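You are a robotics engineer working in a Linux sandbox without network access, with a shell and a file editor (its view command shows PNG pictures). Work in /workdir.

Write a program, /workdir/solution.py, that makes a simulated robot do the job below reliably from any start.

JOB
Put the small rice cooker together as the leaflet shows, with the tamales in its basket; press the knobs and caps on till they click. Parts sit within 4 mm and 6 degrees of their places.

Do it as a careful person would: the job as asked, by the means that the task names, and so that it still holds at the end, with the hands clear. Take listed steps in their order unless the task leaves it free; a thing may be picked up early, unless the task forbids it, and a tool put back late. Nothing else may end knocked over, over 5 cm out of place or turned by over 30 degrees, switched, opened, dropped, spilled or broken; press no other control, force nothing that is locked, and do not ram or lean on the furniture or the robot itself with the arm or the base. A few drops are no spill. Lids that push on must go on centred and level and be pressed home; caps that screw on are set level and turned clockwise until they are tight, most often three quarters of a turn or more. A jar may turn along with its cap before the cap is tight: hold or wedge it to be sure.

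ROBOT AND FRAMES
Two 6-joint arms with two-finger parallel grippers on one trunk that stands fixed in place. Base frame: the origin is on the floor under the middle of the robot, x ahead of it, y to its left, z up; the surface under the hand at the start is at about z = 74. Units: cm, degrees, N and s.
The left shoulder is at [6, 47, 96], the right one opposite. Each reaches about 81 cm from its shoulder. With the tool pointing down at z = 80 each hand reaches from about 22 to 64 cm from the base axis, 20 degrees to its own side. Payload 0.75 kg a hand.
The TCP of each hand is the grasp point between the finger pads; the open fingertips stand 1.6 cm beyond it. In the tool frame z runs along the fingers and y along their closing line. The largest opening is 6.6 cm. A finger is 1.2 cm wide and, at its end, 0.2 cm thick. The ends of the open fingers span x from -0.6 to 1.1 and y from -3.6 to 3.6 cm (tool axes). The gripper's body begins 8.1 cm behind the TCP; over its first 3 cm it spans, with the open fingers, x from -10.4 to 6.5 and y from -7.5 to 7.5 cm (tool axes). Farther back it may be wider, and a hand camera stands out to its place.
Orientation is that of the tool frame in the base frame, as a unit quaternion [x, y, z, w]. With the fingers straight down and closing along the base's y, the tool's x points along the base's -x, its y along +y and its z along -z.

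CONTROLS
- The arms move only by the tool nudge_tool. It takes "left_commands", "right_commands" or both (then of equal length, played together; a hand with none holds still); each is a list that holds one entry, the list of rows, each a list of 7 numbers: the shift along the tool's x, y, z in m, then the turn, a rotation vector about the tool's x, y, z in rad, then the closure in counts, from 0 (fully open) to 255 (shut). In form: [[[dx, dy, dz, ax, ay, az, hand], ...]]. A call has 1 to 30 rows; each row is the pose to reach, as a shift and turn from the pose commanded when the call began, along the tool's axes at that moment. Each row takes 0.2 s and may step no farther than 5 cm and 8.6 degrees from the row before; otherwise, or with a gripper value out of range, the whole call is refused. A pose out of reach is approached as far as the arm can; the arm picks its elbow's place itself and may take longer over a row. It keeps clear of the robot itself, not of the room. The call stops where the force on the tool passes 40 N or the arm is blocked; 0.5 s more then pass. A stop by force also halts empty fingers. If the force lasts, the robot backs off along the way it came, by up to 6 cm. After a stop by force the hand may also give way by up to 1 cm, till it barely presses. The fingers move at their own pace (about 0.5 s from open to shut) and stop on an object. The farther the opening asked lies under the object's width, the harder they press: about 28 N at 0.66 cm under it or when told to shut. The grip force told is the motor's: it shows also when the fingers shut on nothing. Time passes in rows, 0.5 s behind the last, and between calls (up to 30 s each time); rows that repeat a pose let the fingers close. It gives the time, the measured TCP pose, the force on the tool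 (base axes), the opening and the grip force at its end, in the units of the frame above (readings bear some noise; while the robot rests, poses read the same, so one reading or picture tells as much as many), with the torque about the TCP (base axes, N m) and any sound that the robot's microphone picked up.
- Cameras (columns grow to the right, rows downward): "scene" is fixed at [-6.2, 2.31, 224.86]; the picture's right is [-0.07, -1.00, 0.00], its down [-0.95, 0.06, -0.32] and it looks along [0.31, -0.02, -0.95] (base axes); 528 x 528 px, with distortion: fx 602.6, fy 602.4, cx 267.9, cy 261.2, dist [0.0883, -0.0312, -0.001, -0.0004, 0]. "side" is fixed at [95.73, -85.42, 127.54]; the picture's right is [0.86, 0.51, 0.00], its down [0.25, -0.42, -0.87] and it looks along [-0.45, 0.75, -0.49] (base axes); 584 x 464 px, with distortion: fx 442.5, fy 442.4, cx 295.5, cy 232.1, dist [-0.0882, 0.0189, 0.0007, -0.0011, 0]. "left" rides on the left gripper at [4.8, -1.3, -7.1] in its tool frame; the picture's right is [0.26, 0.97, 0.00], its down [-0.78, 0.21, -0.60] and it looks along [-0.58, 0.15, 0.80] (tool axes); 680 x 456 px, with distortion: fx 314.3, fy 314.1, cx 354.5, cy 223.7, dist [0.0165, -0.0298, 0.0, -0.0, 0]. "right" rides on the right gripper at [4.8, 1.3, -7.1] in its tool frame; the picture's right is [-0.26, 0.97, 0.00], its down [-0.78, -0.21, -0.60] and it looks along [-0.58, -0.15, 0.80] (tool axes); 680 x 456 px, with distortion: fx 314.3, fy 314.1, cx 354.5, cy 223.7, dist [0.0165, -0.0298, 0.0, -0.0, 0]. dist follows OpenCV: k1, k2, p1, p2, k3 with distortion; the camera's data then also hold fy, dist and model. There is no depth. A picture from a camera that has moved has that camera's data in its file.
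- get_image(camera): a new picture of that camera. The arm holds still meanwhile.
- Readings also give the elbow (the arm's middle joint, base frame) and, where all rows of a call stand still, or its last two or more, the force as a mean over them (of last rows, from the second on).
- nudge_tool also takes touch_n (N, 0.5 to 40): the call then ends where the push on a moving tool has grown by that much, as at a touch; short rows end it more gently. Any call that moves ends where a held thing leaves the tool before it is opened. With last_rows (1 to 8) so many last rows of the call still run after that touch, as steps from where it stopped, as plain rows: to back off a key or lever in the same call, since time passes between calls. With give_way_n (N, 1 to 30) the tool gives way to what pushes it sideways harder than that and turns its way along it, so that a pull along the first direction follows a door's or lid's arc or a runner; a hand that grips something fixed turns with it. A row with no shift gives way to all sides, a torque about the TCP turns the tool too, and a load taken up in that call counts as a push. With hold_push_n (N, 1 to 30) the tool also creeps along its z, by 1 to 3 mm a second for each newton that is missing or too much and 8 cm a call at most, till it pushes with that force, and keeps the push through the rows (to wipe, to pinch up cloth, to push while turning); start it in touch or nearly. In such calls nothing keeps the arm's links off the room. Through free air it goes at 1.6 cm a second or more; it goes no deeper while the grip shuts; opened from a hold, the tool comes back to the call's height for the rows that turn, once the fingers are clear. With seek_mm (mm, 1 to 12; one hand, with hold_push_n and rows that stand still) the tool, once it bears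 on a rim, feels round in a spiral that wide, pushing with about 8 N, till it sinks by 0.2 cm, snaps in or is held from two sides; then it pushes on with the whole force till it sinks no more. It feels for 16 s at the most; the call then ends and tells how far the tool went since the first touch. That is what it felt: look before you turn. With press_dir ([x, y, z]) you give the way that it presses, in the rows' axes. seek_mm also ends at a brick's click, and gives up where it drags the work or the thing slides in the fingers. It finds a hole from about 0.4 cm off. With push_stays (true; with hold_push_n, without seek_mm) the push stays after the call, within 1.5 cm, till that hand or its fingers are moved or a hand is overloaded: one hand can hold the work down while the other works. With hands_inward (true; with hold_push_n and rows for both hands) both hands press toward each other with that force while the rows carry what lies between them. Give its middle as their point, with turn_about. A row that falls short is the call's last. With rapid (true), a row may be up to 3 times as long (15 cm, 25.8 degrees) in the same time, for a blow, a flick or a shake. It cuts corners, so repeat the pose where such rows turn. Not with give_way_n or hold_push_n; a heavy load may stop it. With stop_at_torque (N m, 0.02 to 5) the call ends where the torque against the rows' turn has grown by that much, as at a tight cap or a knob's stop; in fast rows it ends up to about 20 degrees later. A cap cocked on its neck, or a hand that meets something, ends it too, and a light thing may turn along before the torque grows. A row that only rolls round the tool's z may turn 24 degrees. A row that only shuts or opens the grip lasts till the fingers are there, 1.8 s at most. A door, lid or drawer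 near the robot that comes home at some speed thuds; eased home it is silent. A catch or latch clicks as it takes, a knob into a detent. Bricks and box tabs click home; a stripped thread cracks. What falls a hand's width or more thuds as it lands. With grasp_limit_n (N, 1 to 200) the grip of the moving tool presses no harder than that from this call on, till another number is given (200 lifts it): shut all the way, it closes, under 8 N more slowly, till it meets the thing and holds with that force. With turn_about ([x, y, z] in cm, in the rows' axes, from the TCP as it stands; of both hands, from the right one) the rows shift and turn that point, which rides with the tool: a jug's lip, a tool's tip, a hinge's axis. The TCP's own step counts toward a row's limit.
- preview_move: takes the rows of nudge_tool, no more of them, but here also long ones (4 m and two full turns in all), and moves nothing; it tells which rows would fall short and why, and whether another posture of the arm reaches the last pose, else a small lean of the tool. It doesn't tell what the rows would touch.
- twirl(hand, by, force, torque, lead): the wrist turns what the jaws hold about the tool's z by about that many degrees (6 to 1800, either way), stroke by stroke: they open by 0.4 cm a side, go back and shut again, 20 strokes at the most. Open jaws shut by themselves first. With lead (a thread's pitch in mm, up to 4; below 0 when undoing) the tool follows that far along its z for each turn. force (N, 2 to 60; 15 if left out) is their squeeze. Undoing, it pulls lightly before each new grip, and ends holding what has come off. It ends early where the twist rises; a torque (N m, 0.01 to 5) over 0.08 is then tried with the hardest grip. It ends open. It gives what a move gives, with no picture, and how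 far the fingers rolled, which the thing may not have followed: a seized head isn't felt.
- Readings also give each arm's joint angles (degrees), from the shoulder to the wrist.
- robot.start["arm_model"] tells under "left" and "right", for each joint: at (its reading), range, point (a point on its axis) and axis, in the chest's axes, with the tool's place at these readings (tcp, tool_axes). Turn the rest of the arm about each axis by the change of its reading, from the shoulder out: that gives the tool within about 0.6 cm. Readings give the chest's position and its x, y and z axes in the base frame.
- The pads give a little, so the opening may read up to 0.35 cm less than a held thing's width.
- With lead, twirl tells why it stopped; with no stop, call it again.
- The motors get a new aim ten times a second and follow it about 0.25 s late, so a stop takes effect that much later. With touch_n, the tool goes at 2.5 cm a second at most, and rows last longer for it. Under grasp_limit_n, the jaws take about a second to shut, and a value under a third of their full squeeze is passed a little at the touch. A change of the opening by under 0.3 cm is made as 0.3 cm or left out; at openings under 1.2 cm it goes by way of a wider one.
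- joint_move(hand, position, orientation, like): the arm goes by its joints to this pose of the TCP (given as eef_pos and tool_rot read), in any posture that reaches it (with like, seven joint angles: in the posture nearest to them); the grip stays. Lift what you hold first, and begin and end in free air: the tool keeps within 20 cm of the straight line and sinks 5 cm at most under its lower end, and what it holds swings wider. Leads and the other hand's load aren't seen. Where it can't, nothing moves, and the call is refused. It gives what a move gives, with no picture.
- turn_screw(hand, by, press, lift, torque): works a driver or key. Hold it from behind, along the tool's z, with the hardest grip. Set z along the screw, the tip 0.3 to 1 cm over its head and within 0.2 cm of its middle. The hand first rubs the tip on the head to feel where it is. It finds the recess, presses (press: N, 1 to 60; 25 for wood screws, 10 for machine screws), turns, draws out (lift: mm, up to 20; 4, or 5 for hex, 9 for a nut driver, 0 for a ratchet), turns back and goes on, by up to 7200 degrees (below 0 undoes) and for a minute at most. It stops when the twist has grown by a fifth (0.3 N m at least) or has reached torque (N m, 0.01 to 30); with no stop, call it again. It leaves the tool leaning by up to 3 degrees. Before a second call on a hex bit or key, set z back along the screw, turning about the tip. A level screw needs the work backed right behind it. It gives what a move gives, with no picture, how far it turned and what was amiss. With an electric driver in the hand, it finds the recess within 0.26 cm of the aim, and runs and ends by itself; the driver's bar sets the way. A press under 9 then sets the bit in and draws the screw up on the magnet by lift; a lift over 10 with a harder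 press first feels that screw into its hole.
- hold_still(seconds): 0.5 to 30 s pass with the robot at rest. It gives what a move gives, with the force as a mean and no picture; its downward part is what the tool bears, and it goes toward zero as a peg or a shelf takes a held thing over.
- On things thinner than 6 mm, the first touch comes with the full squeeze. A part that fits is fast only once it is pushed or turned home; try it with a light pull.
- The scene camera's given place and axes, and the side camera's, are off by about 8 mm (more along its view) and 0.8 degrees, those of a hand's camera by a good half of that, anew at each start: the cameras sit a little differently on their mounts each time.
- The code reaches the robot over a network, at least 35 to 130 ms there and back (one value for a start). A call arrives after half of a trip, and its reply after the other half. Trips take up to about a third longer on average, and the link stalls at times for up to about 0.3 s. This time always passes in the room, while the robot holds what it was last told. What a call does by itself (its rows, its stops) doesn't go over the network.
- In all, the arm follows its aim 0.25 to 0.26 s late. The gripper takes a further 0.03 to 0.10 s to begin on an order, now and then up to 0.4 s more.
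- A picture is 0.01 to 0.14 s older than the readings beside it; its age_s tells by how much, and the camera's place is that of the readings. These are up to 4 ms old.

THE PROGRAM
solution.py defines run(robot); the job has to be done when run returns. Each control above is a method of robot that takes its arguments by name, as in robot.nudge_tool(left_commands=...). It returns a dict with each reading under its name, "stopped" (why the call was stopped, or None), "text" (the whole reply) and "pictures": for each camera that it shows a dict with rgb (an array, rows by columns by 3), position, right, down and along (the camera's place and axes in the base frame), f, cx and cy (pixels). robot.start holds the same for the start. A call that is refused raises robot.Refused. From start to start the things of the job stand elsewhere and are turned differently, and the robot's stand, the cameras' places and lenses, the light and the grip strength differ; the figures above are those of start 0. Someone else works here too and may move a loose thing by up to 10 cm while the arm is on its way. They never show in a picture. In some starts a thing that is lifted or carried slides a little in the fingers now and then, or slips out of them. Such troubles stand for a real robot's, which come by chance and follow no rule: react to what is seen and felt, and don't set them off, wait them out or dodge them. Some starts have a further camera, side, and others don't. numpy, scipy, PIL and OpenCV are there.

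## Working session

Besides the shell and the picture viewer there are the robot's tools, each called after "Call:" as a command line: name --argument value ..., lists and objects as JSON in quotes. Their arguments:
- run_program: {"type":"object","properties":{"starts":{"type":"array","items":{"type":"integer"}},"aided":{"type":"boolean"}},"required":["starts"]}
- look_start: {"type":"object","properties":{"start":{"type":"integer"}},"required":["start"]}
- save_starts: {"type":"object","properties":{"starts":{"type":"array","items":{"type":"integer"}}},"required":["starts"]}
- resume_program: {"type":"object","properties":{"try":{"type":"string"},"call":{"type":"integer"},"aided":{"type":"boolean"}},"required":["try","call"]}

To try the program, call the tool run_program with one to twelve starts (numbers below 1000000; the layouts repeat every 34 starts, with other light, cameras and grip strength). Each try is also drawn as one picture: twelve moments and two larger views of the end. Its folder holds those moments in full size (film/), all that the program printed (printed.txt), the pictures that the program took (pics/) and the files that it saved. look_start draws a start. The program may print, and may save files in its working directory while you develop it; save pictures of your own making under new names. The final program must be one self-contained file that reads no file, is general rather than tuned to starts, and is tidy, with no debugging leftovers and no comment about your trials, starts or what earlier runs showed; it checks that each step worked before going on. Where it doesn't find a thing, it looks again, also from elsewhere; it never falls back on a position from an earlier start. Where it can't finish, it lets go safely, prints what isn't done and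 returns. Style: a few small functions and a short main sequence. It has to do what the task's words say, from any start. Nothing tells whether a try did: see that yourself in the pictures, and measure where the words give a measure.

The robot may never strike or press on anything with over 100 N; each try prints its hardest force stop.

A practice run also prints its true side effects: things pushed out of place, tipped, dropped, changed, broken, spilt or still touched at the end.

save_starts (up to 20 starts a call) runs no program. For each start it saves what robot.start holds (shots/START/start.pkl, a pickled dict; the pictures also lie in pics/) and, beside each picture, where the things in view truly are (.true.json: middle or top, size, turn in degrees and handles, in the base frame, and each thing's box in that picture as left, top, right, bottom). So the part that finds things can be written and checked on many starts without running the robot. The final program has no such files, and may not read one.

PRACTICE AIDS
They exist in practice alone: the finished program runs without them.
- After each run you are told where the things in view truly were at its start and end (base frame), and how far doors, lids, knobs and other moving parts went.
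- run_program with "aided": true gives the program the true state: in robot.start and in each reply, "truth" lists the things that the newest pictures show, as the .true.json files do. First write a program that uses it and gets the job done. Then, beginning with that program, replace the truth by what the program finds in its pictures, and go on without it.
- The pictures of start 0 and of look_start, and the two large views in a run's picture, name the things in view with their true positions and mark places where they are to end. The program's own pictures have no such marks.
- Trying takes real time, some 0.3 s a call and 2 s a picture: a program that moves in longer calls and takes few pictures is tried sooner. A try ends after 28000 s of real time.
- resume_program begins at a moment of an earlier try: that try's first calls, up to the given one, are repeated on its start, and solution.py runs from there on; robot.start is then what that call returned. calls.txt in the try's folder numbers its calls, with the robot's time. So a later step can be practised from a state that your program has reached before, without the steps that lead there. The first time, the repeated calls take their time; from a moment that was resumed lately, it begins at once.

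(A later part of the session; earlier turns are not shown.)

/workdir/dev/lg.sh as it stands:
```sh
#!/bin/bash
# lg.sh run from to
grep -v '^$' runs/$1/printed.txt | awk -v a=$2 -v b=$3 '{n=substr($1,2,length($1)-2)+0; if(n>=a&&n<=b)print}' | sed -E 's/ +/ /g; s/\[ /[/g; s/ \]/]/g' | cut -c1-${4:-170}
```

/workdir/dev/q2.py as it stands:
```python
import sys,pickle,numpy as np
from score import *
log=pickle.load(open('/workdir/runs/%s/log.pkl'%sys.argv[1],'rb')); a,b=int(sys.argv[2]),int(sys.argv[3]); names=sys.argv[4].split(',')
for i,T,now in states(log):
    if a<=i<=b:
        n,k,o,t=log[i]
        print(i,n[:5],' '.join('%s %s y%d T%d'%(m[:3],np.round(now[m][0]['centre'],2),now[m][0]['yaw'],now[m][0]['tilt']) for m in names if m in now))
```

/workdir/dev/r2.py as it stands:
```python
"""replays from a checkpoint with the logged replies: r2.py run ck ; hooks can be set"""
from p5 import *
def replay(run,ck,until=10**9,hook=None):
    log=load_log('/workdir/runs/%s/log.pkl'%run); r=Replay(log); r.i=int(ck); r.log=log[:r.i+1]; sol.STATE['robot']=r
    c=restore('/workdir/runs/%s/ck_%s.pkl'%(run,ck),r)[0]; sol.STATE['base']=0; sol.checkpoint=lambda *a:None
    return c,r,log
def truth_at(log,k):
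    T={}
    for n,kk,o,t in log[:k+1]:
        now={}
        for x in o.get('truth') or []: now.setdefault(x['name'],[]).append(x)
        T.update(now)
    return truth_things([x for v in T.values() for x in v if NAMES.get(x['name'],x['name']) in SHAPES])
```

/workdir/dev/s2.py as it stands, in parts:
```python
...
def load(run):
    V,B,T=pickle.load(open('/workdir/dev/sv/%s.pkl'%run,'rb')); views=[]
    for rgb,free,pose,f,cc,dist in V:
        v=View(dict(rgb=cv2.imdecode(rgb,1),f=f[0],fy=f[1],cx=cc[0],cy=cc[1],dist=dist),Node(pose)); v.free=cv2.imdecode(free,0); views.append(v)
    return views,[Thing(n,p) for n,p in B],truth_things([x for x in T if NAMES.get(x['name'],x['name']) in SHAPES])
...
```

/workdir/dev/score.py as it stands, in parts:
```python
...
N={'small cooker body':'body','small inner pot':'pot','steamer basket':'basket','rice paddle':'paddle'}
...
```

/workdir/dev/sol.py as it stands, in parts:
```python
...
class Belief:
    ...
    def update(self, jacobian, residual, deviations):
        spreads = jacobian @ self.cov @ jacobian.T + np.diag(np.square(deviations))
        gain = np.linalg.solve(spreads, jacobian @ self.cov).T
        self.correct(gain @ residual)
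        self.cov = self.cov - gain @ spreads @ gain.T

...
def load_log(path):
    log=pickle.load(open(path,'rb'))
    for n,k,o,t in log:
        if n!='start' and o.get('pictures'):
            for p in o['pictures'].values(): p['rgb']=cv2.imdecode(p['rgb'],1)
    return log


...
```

View /workdir/runs/027_start221/film.png

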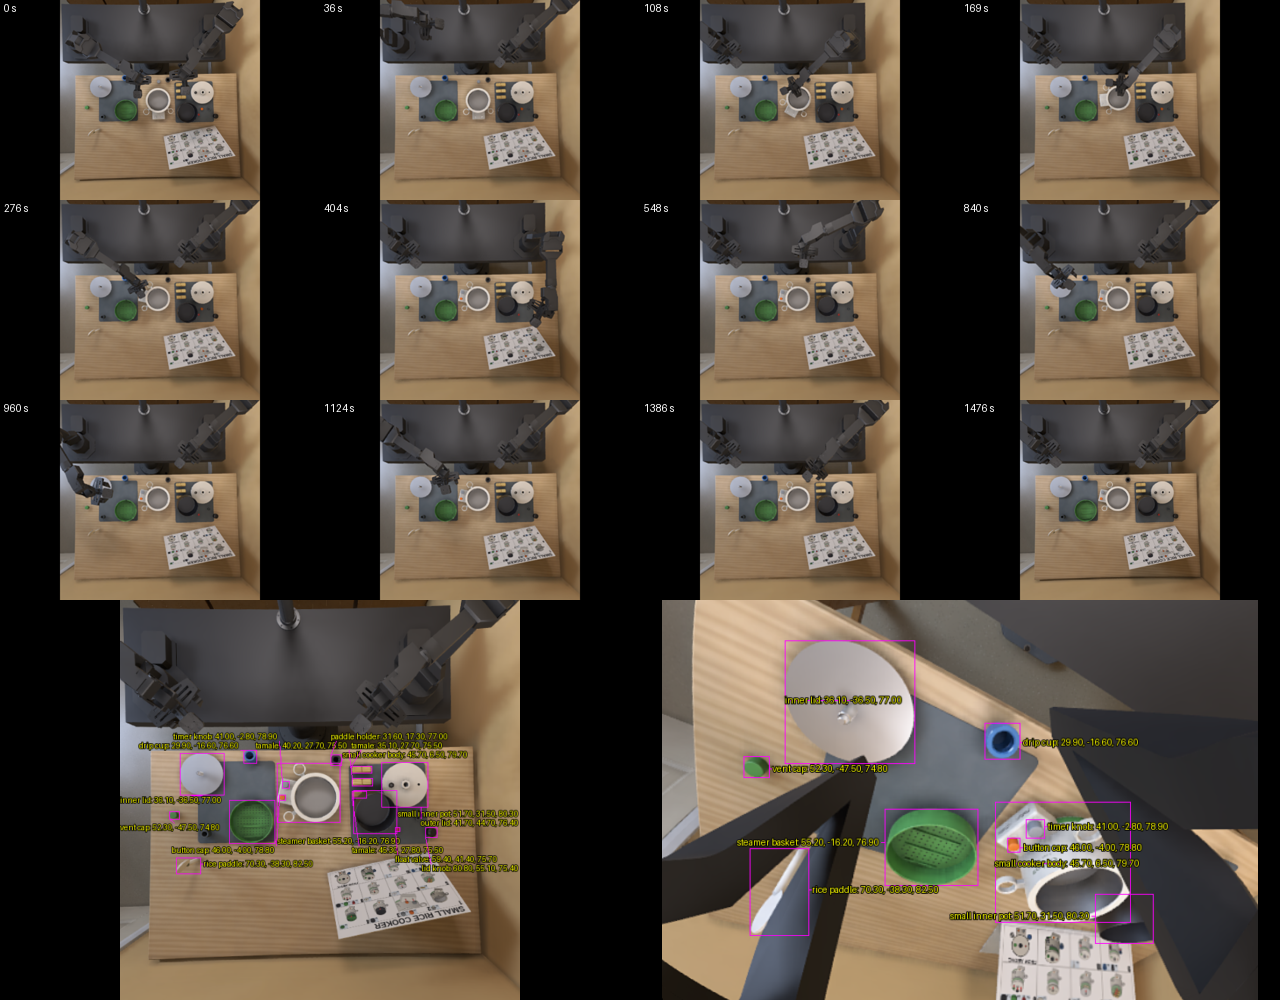

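```bash
cd /workdir; dev/lg.sh 027_start221 170 192 170; cd dev; python q2.py 027_start221 176 190 "pot"; cd ..;  dev/lg.sh 027_start208 205 262 170 | grep -v cooker; sed -n '/^def tamale_shape/,/^def /p' src/b_shapes.py; ls runs/027_start208/d2[2-6]*
```

```text
[170] cooker body 0.62 183
[170] placed button cap 0.70/0.63 off [-0.01 -0.03 -0.] t0.0 y0.0 | err [0.17 -0.05 -0.03] T0 z4.0
[170] final button cap 0.00 off [-0.01 -0.03 -0.] t0.0 y0.0 | err [0.16 -0.05 -0.03] T0 z4.0
[170] checkpoint 170 t=372
[170] plan pot left 0.0 True tilt 20.0 lean 0.0 0.4 -6.4 roll 0.0
[175] pick pot 0.55/0.66 | err [-0.14 0.14 0.03] T0
[177] pick pot 0.54/0.58 | err [-0.1 0.16 0.03] T0
[178] grip 0.33 32.7 [-0.09 -0.04 -0.03] [6.5, 0.1, 7.9]
[180] held pot 0.42/0.55 | err [-0.05 0.42 0.07] T3 hand [0.23 -0.11 0.1] [0.6 1.5 -0.7]
[181] TROUBLE the left arm was stopped: stopped in row 6 (left hand): the held thing left the tool; the commanded pose is now the measured one
[191] search pot 2 0.24
176 nudge pot [57.3 31.5 79.1] y-89 T0
177 get_i pot [57.3 31.5 79.1] y-89 T0
178 nudge pot [57.2 31.6 79.1] y-89 T0
179 nudge pot [56.8 31.9 80.2] y-88 T3
180 get_i pot [56.8 31.9 80.2] y-88 T3
181 nudge pot [51.7 31.4 80.3] y-88 T12
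182 nudge pot [51.7 31.4 80.3] y-88 T12
183 nudge pot [51.7 31.4 80.3] y-88 T12
184 nudge pot [51.7 31.4 80.3] y-88 T12
185 nudge pot [51.7 31.4 80.3] y-88 T12
186 nudge pot [51.7 31.4 80.3] y-88 T12
187 nudge pot [51.7 31.4 80.3] y-88 T12
188 nudge pot [51.7 31.4 80.3] y-88 T12
189 get_i pot [51.7 31.4 80.3] y-88 T12
190 nudge pot [51.7 31.4 80.3] y-88 T12
[207] placed basket 0.68/0.49 off [-0.05 -0.04 -0.02] t0.6 y0.0 | err [-0.06 -0.16 0.01] T0 dy-0 z8.6
[207] final basket 0.16 off [-0.06 -0.03 -0.] t0.3 y0.2 | err [-0.07 -0.16 0.03] T0 dy0 z8.6
[207] checkpoint 207 t=353
[207] plan tamale left 3.6 True tilt 37.0 lean 0.0 0.4 1.3 roll 14.0
[212] pick tamale 0.54/0.24 | err [-0.07 -0.03 -0.07] T0 dy-1
[214] pick tamale 0.63/0.16 | err [-0.05 -0.02 -0.1] T0 dy-1
[215] grip 2.88 3.5 [0.09 -0.17 0.] [-3.3, 1.2, 2.0]
[217] held tamale 0.66/0.15 | err [0.02 0.04 -0.2] T0 dy-0 hand [-0.15 0.03 0.08] [0. 1.1 0.3]
[219] TROUBLE the left arm was stopped: stopped in row 6 (left hand): the held thing left the tool; the commanded pose is now the measured one
[229] search tamale 2 0.75
[229] checkpoint 229 t=395
[229] plan tamale left 7.68 True tilt 33.0 lean 7.0 0.2 -1.8 roll 14.0
[233] pick tamale 0.76/0.44 | err [0.11 0.05 -0.25] T180 dy-1
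[235] pick tamale 0.64/0.44 | err [0.04 -0.01 -0.21] T180 dy-1
[236] grip 2.88 4.7 [0.18 -0.03 -0.17] [-3.9, 1.0, 2.6]
[238] held tamale 0.65/0.46 | err [0.07 0.05 -0.3] T179 dy-1 hand [0.03 0.03 0.06] [-0. -1.2 -0.3]
[244] held tamale 0.70/0.19 | err [-0.2 0.05 -0.18] T171 dy-1 hand [0.17 0.03 -0.08] [-0. -1.9 -0.4]
[244] over tamale 0.00/0.19 off [-0.11 -0.02 3.15] t7.2 y0.7 | err [-0.18 0.15 -0.14] T171 dy-1 z4.2 hand [0.17 0.03 -0.08] [-0. -1.9 -0.4]
[247] held tamale 0.72/0.17 | err [-0.22 0.06 -0.19] T172 dy-1 hand [0.21 0.04 -0.13] [0.2 -2.7 -0.5]
[247] over tamale 0.00/0.17 off [-0.07 -0.22 1.53] t6.3 y0.4 | err [-0.21 0.17 -0.16] T172 dy-1 z2.5 hand [0.21 0.04 -0.13] [0.2 -2.7 -0.5]
[249] down tamale 0.00 off [0.21 -0.07 0.2] t7.0 y0.0 hand [0.21 0.04 -0.13] [0.2 -2.7 -0.5]
[251] held tamale 0.60/0.14 | err [-0.25 0.1 -0.25] T171 dy-1 hand [0.22 0.04 -0.13] [0.3 -2.9 -0.4]
[251] over tamale 0.00/0.14 off [0.22 -0.07 0.18] t7.0 y0.3 | err [-0.24 0.2 -0.21] T171 dy-1 z1.2 hand [0.22 0.04 -0.13] [0.3 -2.9 -0.4]
[255] held tamale 0.59/0.13 | err [-0.25 0.06 -0.24] T170 dy0 hand [0.19 0.02 -0.12] [0.5 -3.8 -0.6]
[255] over tamale 0.00/0.13 off [0.01 0.1 -0.01] t7.4 y0.2 | err [-0.24 0.07 -0.2] T170 dy0 z1.1 hand [0.19 0.02 -0.12] [0.5 -3.8 -0.6]
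[259] placed tamale 0.77/0.14 off [-0.18 -0.03 -0.08] t1.8 y0.2 | err [-0.36 -0.12 -0.16] T180 dy-2 z1.2
[259] final tamale 0.62 off [-0.17 -0.06 -0.02] t0.3 y1.4 | err [-0.3 -0.14 -0.1] T180 dy-1 z1.2
[259] checkpoint 259 t=439
[259] plan tamale left 1.24 True tilt 20.0 lean 0.0 0.4 -1.0 roll 0.0
def tamale_shape():
    shape = Shape().box((0, 0, 1.14), (4.0, 1.39, 1.14), 0.74)
    for corner in np.array(list(itertools.product((-1, 1), repeat=3))):
        tangents = turn(unit(corner), np.arange(0, 180, 15)) @ unit(np.cross(corner, EZ))
        shape.edge(corner * [3.26, 0.65, 0.4] + 1.14 * EZ, tangents, unit(corner), 0.74, 40, 0)
    return shape


def paddle_shape():
runs/027_start208/d233_pick.jpg
runs/027_start208/d235_pick.jpg
runs/027_start208/d238_held.jpg
runs/027_start208/d244_held.jpg
runs/027_start208/d244_over.jpg
runs/027_start208/d247_held.jpg
runs/027_start208/d247_over.jpg
runs/027_start208/d251_held.jpg
runs/027_start208/d251_over.jpg
runs/027_start208/d255_held.jpg
runs/027_start208/d255_over.jpg
runs/027_start208/d259_placed.jpg
runs/027_start208/d265_pick.jpg
runs/027_start208/d268_pick.jpg
```

```bash
cd /workdir/dev; cat > q7.py <<'E'
from r2 import *
log=load_log('/workdir/runs/027_start208/log.pkl'); ims=[]
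for k in (214,235,268):
    n,kk,o,t=log[k]; p=list(o['pictures'].values())[0]; im=p['rgb'][::-1,::-1,::-1]
    ims.append(cv2.resize(im[60:330,170:500],None,fx=1.7,fy=1.7,interpolation=cv2.INTER_CUBIC))
    print([ (x['centre'],x['tilt'],x.get('size')) for x in o['truth'] if x['name']=='tamale'])
cv2.imwrite('/workdir/v/a.png',np.hstack(ims))
E
OMP_NUM_THREADS=1 python q7.py; python - <<'E'
import pickle
log=pickle.load(open('/workdir/runs/027_start208/log.pkl','rb'))
print([x for x in log[235][2]['truth'] if x['name']=='tamale'][0])
E
```

```text
[([43.1, 23.5, 75.5], 0, [8.0, 2.8, 2.3]), ([48.2, 23.5, 75.5], 0, [8.0, 2.8, 2.3]), ([53.3, 23.5, 75.5], 0, [8.0, 2.8, 2.3])]
[([43.1, 23.5, 75.5], 0, [8.0, 2.8, 2.3]), ([49.9, 26.2, 75.5], 180, [8.0, 2.8, 2.3]), ([53.4, 23.5, 75.5], 0, [8.0, 2.8, 2.3])]
[([43.1, 23.5, 75.5], 0, [8.0, 2.8, 2.3]), ([60.9, 8.0, 89.0], 180, [8.0, 2.8, 2.3]), ([53.4, 23.5, 75.5], 0, [8.0, 2.8, 2.3])]
{'name': 'tamale', 'centre': [43.1, 23.5, 75.5], 'size': [8.0, 2.8, 2.3], 'yaw': -90.0, 'tilt': 0, 'foot_top_z': [74.4, 76.7]}
```

View /workdir/v/a.png

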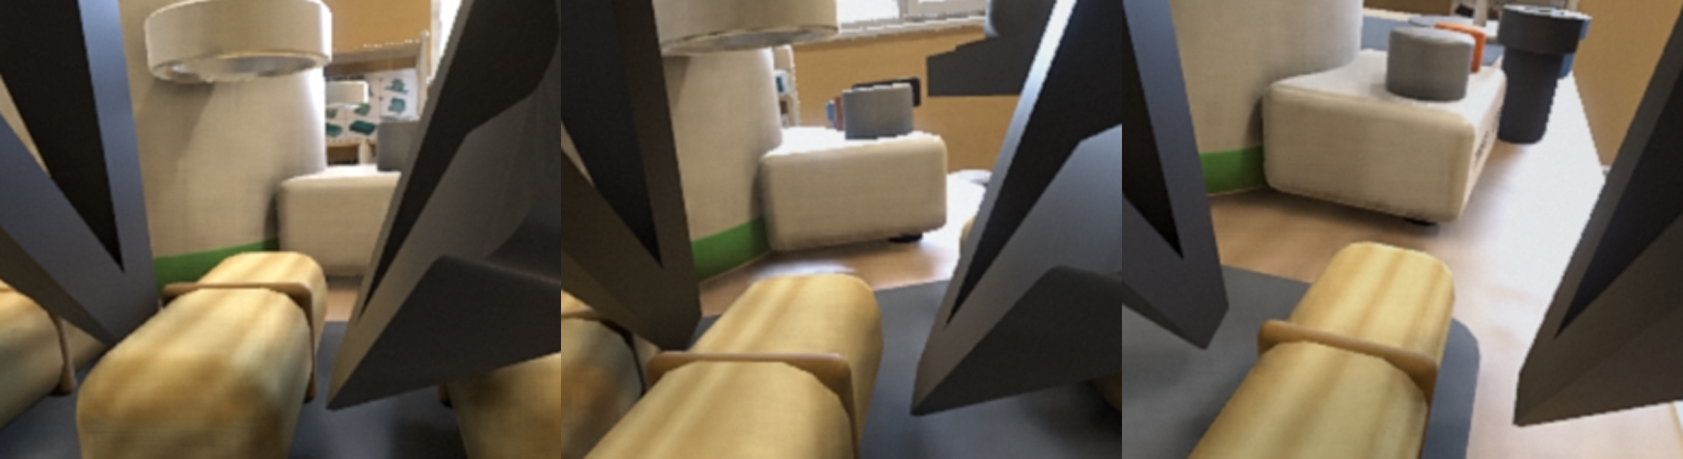

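```bash
cd /workdir/dev; cat > q8.py <<'E'
import sys,glob,pickle,os,numpy as np
from score import N
for run in sorted(glob.glob('/workdir/runs/0*_start*')):
    if not os.path.exists(run+'/log.pkl') or run[14:17]<'012': continue
    try: log=pickle.load(open(run+'/log.pkl','rb'))
    except Exception: continue
    last={}; out=[]
    for i,(n,k,o,t) in enumerate(log):
        now={}
        for x in o.get('truth') or []: now.setdefault(N.get(x['name'],x['name']),[]).append(x)
        slip='left the tool' in str(o.get('stopped'))
        hands=[np.array(o[s+'_eef_pos']) for s in('left','right') if s+'_eef_pos' in o]
        for name,xs in now.items():
            if name in last and len(xs)==len(last[name]):
                for x,y in zip(xs,last[name]):
                    d=np.linalg.norm(np.subtract(x['centre'],y['centre']))
                    if slip and d>1:
                        z=[u for u in (log[min(i+4,len(log)-1)][2].get('truth') or []) if u['name']==x['name']]; z=min(z,key=lambda u:np.linalg.norm(np.subtract(u['centre'],x['centre']))) if z else x
                        out.append('SLIP@%d %s %s->%s T%d foot%.1f'%(i,name,y['centre'],z['centre'],z['tilt'],z['foot_top_z'][0]))
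                    elif d>2 and abs(x['centre'][2]-y['centre'][2])<.6 and x['foot_top_z'][0]<74.6 and hands and n!='get_image' and min(o['left_opening'],o['right_opening'])>2.3 and max(o['left_finger_force'],o['right_finger_force'])<2.5:
                        c=x['centre']; r=lambda c:np.hypot(c[0]-6,47-abs(c[1]))
                        out.append('MOVE@%d %s r%.0f->%.0f d%.0f'%(i,name,r(y['centre']),r(c),d))
        last.update(now)
    if out: print(run[14:],'; '.join(out))
E
OMP_NUM_THREADS=1 timeout 560 python q8.py
```

```text
012_start18 MOVE@221 inner lid r36->43 d7
012_start8 MOVE@210 inner lid r35->38 d9
013_start18 MOVE@289 vent cap r72->79 d7
014_start53 MOVE@39 timer knob r43->45 d6
015_start25 MOVE@198 tamale r45->40 d6; SLIP@287 inner lid [36.6, -45.9, 78.7]->[36.9, -46.0, 77.0] T0 foot74.4
015_start4 MOVE@56 body r65->69 d8
016_start15 SLIP@224 tamale [31.3, 16.5, 77.0]->[31.1, 16.3, 75.5] T0 foot74.4
016_start2 MOVE@39 body r55->55 d5
016_start28 MOVE@384 paddle holder r42->40 d4; MOVE@386 paddle holder r38->37 d2
017_start10 MOVE@39 body r62->66 d6; MOVE@41 body r66->68 d4
017_start38 MOVE@485 drip cup r56->52 d6
018_start16 MOVE@85 pot r56->53 d6
018_start3 MOVE@39 timer knob r51->54 d7
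019_start18 MOVE@427 vent cap r72->68 d9
019_start25 MOVE@242 tamale r49->55 d6
019_start26 MOVE@39 timer knob r43->39 d6
019_start27 MOVE@127 basket r60->54 d7
019_start6 MOVE@94 outer lid r35->36 d3
023_start100 MOVE@64 button cap r47->51 d6
023_start82 MOVE@39 body r61->67 d9
023_start93 MOVE@129 basket r53->50 d7
023_start94 MOVE@268 tamale r40->46 d6
024_start160 MOVE@40 timer knob r59->55 d4
024_start162 SLIP@201 tamale [36.1, 20.8, 77.2]->[43.7, 14.3, 75.5] T0 foot74.4
024_start163 SLIP@228 tamale [36.5, 25.4, 77.3]->[38.6, 22.1, 75.5] T0 foot74.4
024_start167 MOVE@39 body r62->65 d6
026_start205 MOVE@64 button cap r57->52 d6; MOVE@67 button cap r51->50 d2
026_start210 MOVE@39 body r62->61 d7; SLIP@181 basket [62.2, -21.3, 78.5]->[65.1, -21.9, 76.8] T3 foot73.9
027_start208 SLIP@219 tamale [47.3, 33.1, 84.3]->[49.9, 26.2, 75.5] T180 foot74.4
027_start215 SLIP@314 inner lid [40.2, -53.1, 78.5]->[47.3, -47.8, 77.0] T0 foot74.4; SLIP@369 outer lid [39.5, 35.3, 78.0]->[42.5, 32.6, 76.4] T0 foot74.4
027_start221 SLIP@181 pot [56.8, 31.9, 80.2]->[51.7, 31.4, 80.3] T12 foot74.2
027_start222 MOVE@330 vent cap r72->74 d6
```

```bash
cd /workdir; sed -n 75,160p src/d_belief.py; sed -n 18,142p src/c_vision.py
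```

```text
        slope = np.stack([np.sum((view.project(points + 0.01 * d) - pixels) * normals, 1) for d in np.eye(3)], 1) / 0.01
        return np.hstack([slope, np.cross(points, slope)]) @ (self.jacobian(thing) - self.jacobian(view.camera))

    def update(self, jacobian, residual, deviations):
        spreads = jacobian @ self.cov @ jacobian.T + np.diag(np.square(deviations))
        gain = np.linalg.solve(spreads, jacobian @ self.cov).T
        self.correct(gain @ residual)
        self.cov = self.cov - gain @ spreads @ gain.T

    def level(self, node, height):
        """Takes in that the node stands level on its parent, at this height."""
        residual = np.array([height - node.local[2, 3], node.local[1, 2], -node.local[0, 2]])
        self.update(np.eye(len(self.cov))[self.slots[node]][2:5], residual, spread(0.03, 0.15)[2:5])

    def follow(self, views):
        for view in views:
            if view.camera in self.slots:
                view.pose = view.camera.pose

    def lock(self, view, thing, others):
        """Looks for the thing as widely as it is uncertain, and moves the belief there."""
        self.follow([view])
        points, pixels, normals, weight = view.outline(thing, others)
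        if len(points) > 15:
            jacobian = self.pixel_jacobian(view, thing, np.tile(points.mean(0), (2, 1)), np.eye(2))
            reach = min(3 * np.linalg.eigvalsh(jacobian @ self.cov @ jacobian.T).max() ** 0.5, 110)
            if reach > 6:
                self.update(jacobian, view.best_shift(pixels, normals, weight, reach), [1 + 0.04 * reach] * 2)
                self.follow([view])

    def measure(self, views, things, others, reach):
        """For all outline samples: their jacobian, their weight, and the edges (offsets, strengths) within reach."""
        self.follow(views)
        rows = []
        for view, thing in itertools.product(views, things):
            points, pixels, normals, weight = view.outline(thing, others)
            if len(points) > 3:
                scale = view.focal[0] / np.linalg.norm(points - view.pose[:3, 3], axis=1)
                weight = weight / (1 + weight.sum() / 100) / (1 + (scale / 20) ** 2)
                rows.append((self.pixel_jacobian(view, thing, points, normals), weight, *view.peaks(pixels, normals, reach)))
        return [np.concatenate(column) for column in zip(*rows)]

    def grope(self, views, things, others, reach=30):
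        """The step, of very many within the doubt, that lays most of the things' outlines on edges."""
        found = self.measure(views, things, others, reach)
        if not found:
            return 0.0
        jacobian, weight, _, strength = found
        root = np.linalg.cholesky(self.cov)
        left, sizes, right = np.linalg.svd(jacobian @ root, full_matrices=False)
        ways, rows = (left * sizes)[:, :12], np.arange(len(weight))
        nearby = np.lib.stride_tricks.sliding_window_view(np.pad(strength ** 2, ((0, 0), (10, 10))), 19, 1)
        trials = 1.2 * self.random.normal(size=(6000, ways.shape[1]))
        for width in (4, 3, 2.3, 1.8, 1.4, 1.2):
            profile = (nearby * np.exp(-0.5 * np.square(np.arange(-9, 10) / width))).max(2)
            cells = np.rint(trials @ ways.T).astype(int).clip(-reach - 1, reach + 1) + reach + 1
            score = 400 * profile[rows, cells] @ weight / (weight.sum() + 10) - 0.5 * np.sum(trials ** 2, 1)
            best = trials[np.argsort(-score)[:200]]
            jitter = np.minimum(0.35 * width / (ways.std(0) + 1e-6), 0.5) * self.random.normal(size=(15, *best.shape))
            trials = np.vstack([best, *(best + jitter)])
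        return root @ right[:12].T @ best[0]

    def fit(self, views, things, others, reaches=(6, 3, 2), moved=0.0):
        """Lays the things' outlines on the edges that lie within reach (pixels) of them, after a first step."""
        prior = information = np.linalg.inv(self.cov)
        moved = moved + np.zeros(len(prior))
        self.correct(moved)
        for reach in reaches:
            found = self.measure(views, things, others, reach)
            if not found:
                break
            jacobian, weight, offsets, strength = found
            step = np.zeros(len(prior))
            for width in reach * np.array([0.5, 0.45, 0.4, 0.35, 0.3, 0.27]):
                likely = strength * np.exp(-0.5 * ((offsets - (jacobian @ step)[:, None]) / width) ** 2)
                total = likely.sum(1) + 1e-9
                trust = weight * total / (total + 0.15) / (2 * width ** 2 + 2)
                information = (jacobian.T * trust) @ jacobian + prior
                pull = jacobian.T @ (trust * (likely * offsets).sum(1) / total) - prior @ moved
                step = np.linalg.solve(information, pull)
            self.correct(step)
            moved += step
        self.cov = np.linalg.inv(information)
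        self.follow(views)

def slopes(rgb):
    """Fine and coarse slopes in linear light, yellow against blue stressed, with gains that even out dark and bright."""
    layers = []
    for blur, boost in ((0.7, 40), (2.5, 100)):
        tone = cv2.GaussianBlur(np.float32(rgb / 255) ** GAMMA, (0, 0), blur)
        level = cv2.blur(tone.mean(2), (3, 3)) ** (1 / GAMMA) + 0.02
        gain = boost / (level + 0.2) / (GAMMA * level ** (GAMMA - 1))
        tone += 2 * (tone @ BLUER)[..., None] * BLUER
        layers.append([cv2.Sobel(tone, cv2.CV_32F, *order, scale=1 / 8) for order in ((1, 0), (0, 1))] + [gain])
    return layers


def camera_pose(picture):
    axes = np.array([picture["right"], picture["down"], picture["along"]], float).T
    return frame(picture["position"], Rotation.from_matrix(axes).as_matrix())


class View:
    """One picture, with the camera that took it."""

    def __init__(self, picture, camera):
        self.rgb, self.camera, self.pose = picture["rgb"], camera, camera.pose
        self.focal = np.array([picture["f"], picture.get("fy", picture["f"])])
        self.centre = np.array([picture["cx"], picture["cy"]])
        self.dist = np.array(picture.get("dist", np.zeros(5)), float)
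        self.free = np.ones(self.rgb.shape[:2], np.uint8)
        self.layers = slopes(self.rgb)

    def without(self, hulls, margin):
        """The picture's free part less the convex hulls of these point sets."""
        covered = np.zeros_like(self.free)
        for points in hulls:
            if np.all((points - self.pose[:3, 3]) @ self.pose[:3, 2] > -1):
                cv2.fillConvexPoly(covered, cv2.convexHull(np.int32(self.project(points).clip(-3000, 3000))), 1)
        return self.free * (1 - cv2.dilate(covered, np.ones((2 * margin + 1,) * 2, np.uint8)))

    def cover(self, centres, radii):
        """Takes the balls out of the picture's free part."""
        offsets = centres - self.pose[:3, 3]
        depth, distance = offsets @ self.pose[:3, 2], np.linalg.norm(offsets, axis=1)
        ahead = depth > 0.5 * distance
        sizes = (self.focal[0] * radii * distance)[ahead] / depth[ahead] ** 2 + 3
        for pixel, size in zip(self.project(centres[ahead]), sizes):
            cv2.circle(self.free, np.int32(pixel), int(size), 0, -1)

    def fineness(self, thing):
        """How much wider than usual the thing's edges scatter in this picture, because it is near."""
        nearest = np.linalg.norm(apply(thing.pose, thing.shape.corners) - self.pose[:3, 3], axis=1).min()
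        return float(np.clip(self.focal[0] / nearest / 22, 1, 2))

    def colours(self):
        """Lightness, redness and blueness of each pixel, as log ratios to those of the wooden table."""
        pixels = self.project(table_grid(1.5).reshape(-1, 3))
        seen = np.float32(sample(self.rgb, np.vstack([pixels[self.shows(pixels)], self.centre])))
        seen = seen[(seen[:, 2] < 0.78 * seen[:, 0]) & (seen[:, 0] > seen[:, 1]) & (seen[:, 0] > 60)]
        log = np.log((self.rgb + np.float32(8)) / (np.median(np.vstack([seen, WOOD]), 0) + 8))
        return np.float32(np.dstack([log.mean(2), log[..., 0] - log[..., 1], log[..., 2] - log[..., 1]]))

    def project(self, points):
        local = (points - self.pose[:3, 3]) @ self.pose[:3, :3]
        xy = local[..., :2] / np.maximum(local[..., 2:], 0.05)
        x, y = xy[..., :1], xy[..., 1:]
        k1, k2, p1, p2, k3 = self.dist
        r2 = np.minimum(x * x + y * y, 2.2)
        xy = xy * (1 + r2 * (k1 + r2 * (k2 + r2 * k3)) + 2 * p1 * y + 2 * p2 * x) + r2 * [p2, p1]
        return xy * self.focal + self.centre

    def shows(self, pixels):
        size = np.array(self.free.shape[::-1])
        cell = np.clip(pixels, 0, size - 1).astype(int)
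        return np.all((pixels > 2) & (pixels < size - 3), -1) & (self.free[cell[..., 1], cell[..., 0]] > 0)

    def edginess(self, pixels, normals, coarse=False):
        """Strength (0..1) of an edge across the normals at pixels (samples, places, 2), and the raw slope."""
        gx, gy, gain = (sample(layer, pixels) for layer in self.layers[int(coarse)])
        nx, ny = normals[:, None, :1], normals[:, None, 1:]
        across = np.linalg.norm(gx * nx + gy * ny, axis=2)
        excess = ((across - 1.5 * np.linalg.norm(gy * nx - gx * ny, axis=2)) * gain - 0.15).clip(0)
        return excess / (excess + 1.2), across

    def outline(self, thing, others):
        """Points, pixels, outward pixel normals and weights of the thing's visible edges."""
        eye, pose = self.pose[:3, 3], thing.pose
        points, tangents, normals, weight = thing.shape.outline(apply(inv(pose), eye))
        points, ahead, outward = (apply(pose, points + 0.02 * d) for d in (0, tangents, normals))
        pixels = self.project(points)
        keep = self.shows(pixels)
        for other in [thing] + [other for other in others if other is not thing]:
            if keep.any():
                local = inv(other.pose)
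                keep[keep] = ~other.shape.hides(apply(local, points[keep]), apply(local, eye))
        points, pixels = points[keep], pixels[keep]
        across = unit(self.project(ahead[keep]) - pixels)[:, ::-1] * [1, -1]
        across *= np.where(np.sum(across * (self.project(outward[keep]) - pixels), 1) < 0, -1, 1)[:, None]
        return points, pixels, across, weight[keep]

    def peaks(self, pixels, normals, reach):
        """Offsets and strengths of the picture's edges along each normal."""
        steps = np.arange(-np.ceil(reach) - 1, np.ceil(reach) + 2)
        strength, slope = self.edginess(pixels[:, None] + steps[:, None] * normals[:, None], normals)
        before, here, after = slope[:, :-2], slope[:, 1:-1], slope[:, 2:]
        peak = (here > before) & (here >= after)
        offsets = steps[1:-1] + peak * 0.5 * (after - before) / np.maximum(2 * here - before - after, 1e-6)
        return offsets, strength[:, 1:-1] * peak

    def support(self, thing, others, reach=1.5):
        """The share of the thing's visible outline that lies on edges, and how much outline there is."""
        _, pixels, normals, weight = self.outline(thing, others)
        if len(pixels) < 4:
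            return 0.0, 0.0
        reach *= self.fineness(thing)
        offsets, strength = self.peaks(pixels, normals, reach)
        return weight @ (strength * (np.abs(offsets) < reach)).max(1) / weight.sum(), weight.sum()

    def best_shift(self, pixels, normals, weight, reach):
        """The shift in pixels that lays an outline best on the picture's edges."""
        pick = np.linspace(0, len(pixels) - 1, min(len(pixels), 200)).astype(int)
        steps = np.linspace(-reach, reach, 51)
        shifts = np.stack(np.meshgrid(steps, steps), -1).reshape(-1, 2)
        places = pixels[pick, None] + shifts
        strength = np.where(self.shows(places), self.edginess(places, normals[pick], reach > 25)[0], 0.15)
        score = cv2.GaussianBlur((weight[pick] @ strength).reshape(51, 51), (0, 0), 1.0).ravel()
        return shifts[np.argmax(score * (1 - 0.15 * np.sum(shifts ** 2, 1) / reach ** 2))]
```

```bash
cd /workdir; ls; wc -l src/*
```

```text
build.py
dev
pics
runs
shots
solution.py
src
src_019
src_026
start0
truths.py
v
    80 src/a_geometry.py
   189 src/b_shapes.py
   142 src/c_vision.py
   158 src/d_belief.py
   204 src/e_arm.py
   200 src/f_find.py
   155 src/g_plan.py
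   258 src/h_cell.py
   686 src/i_job.py
  2072 total
```

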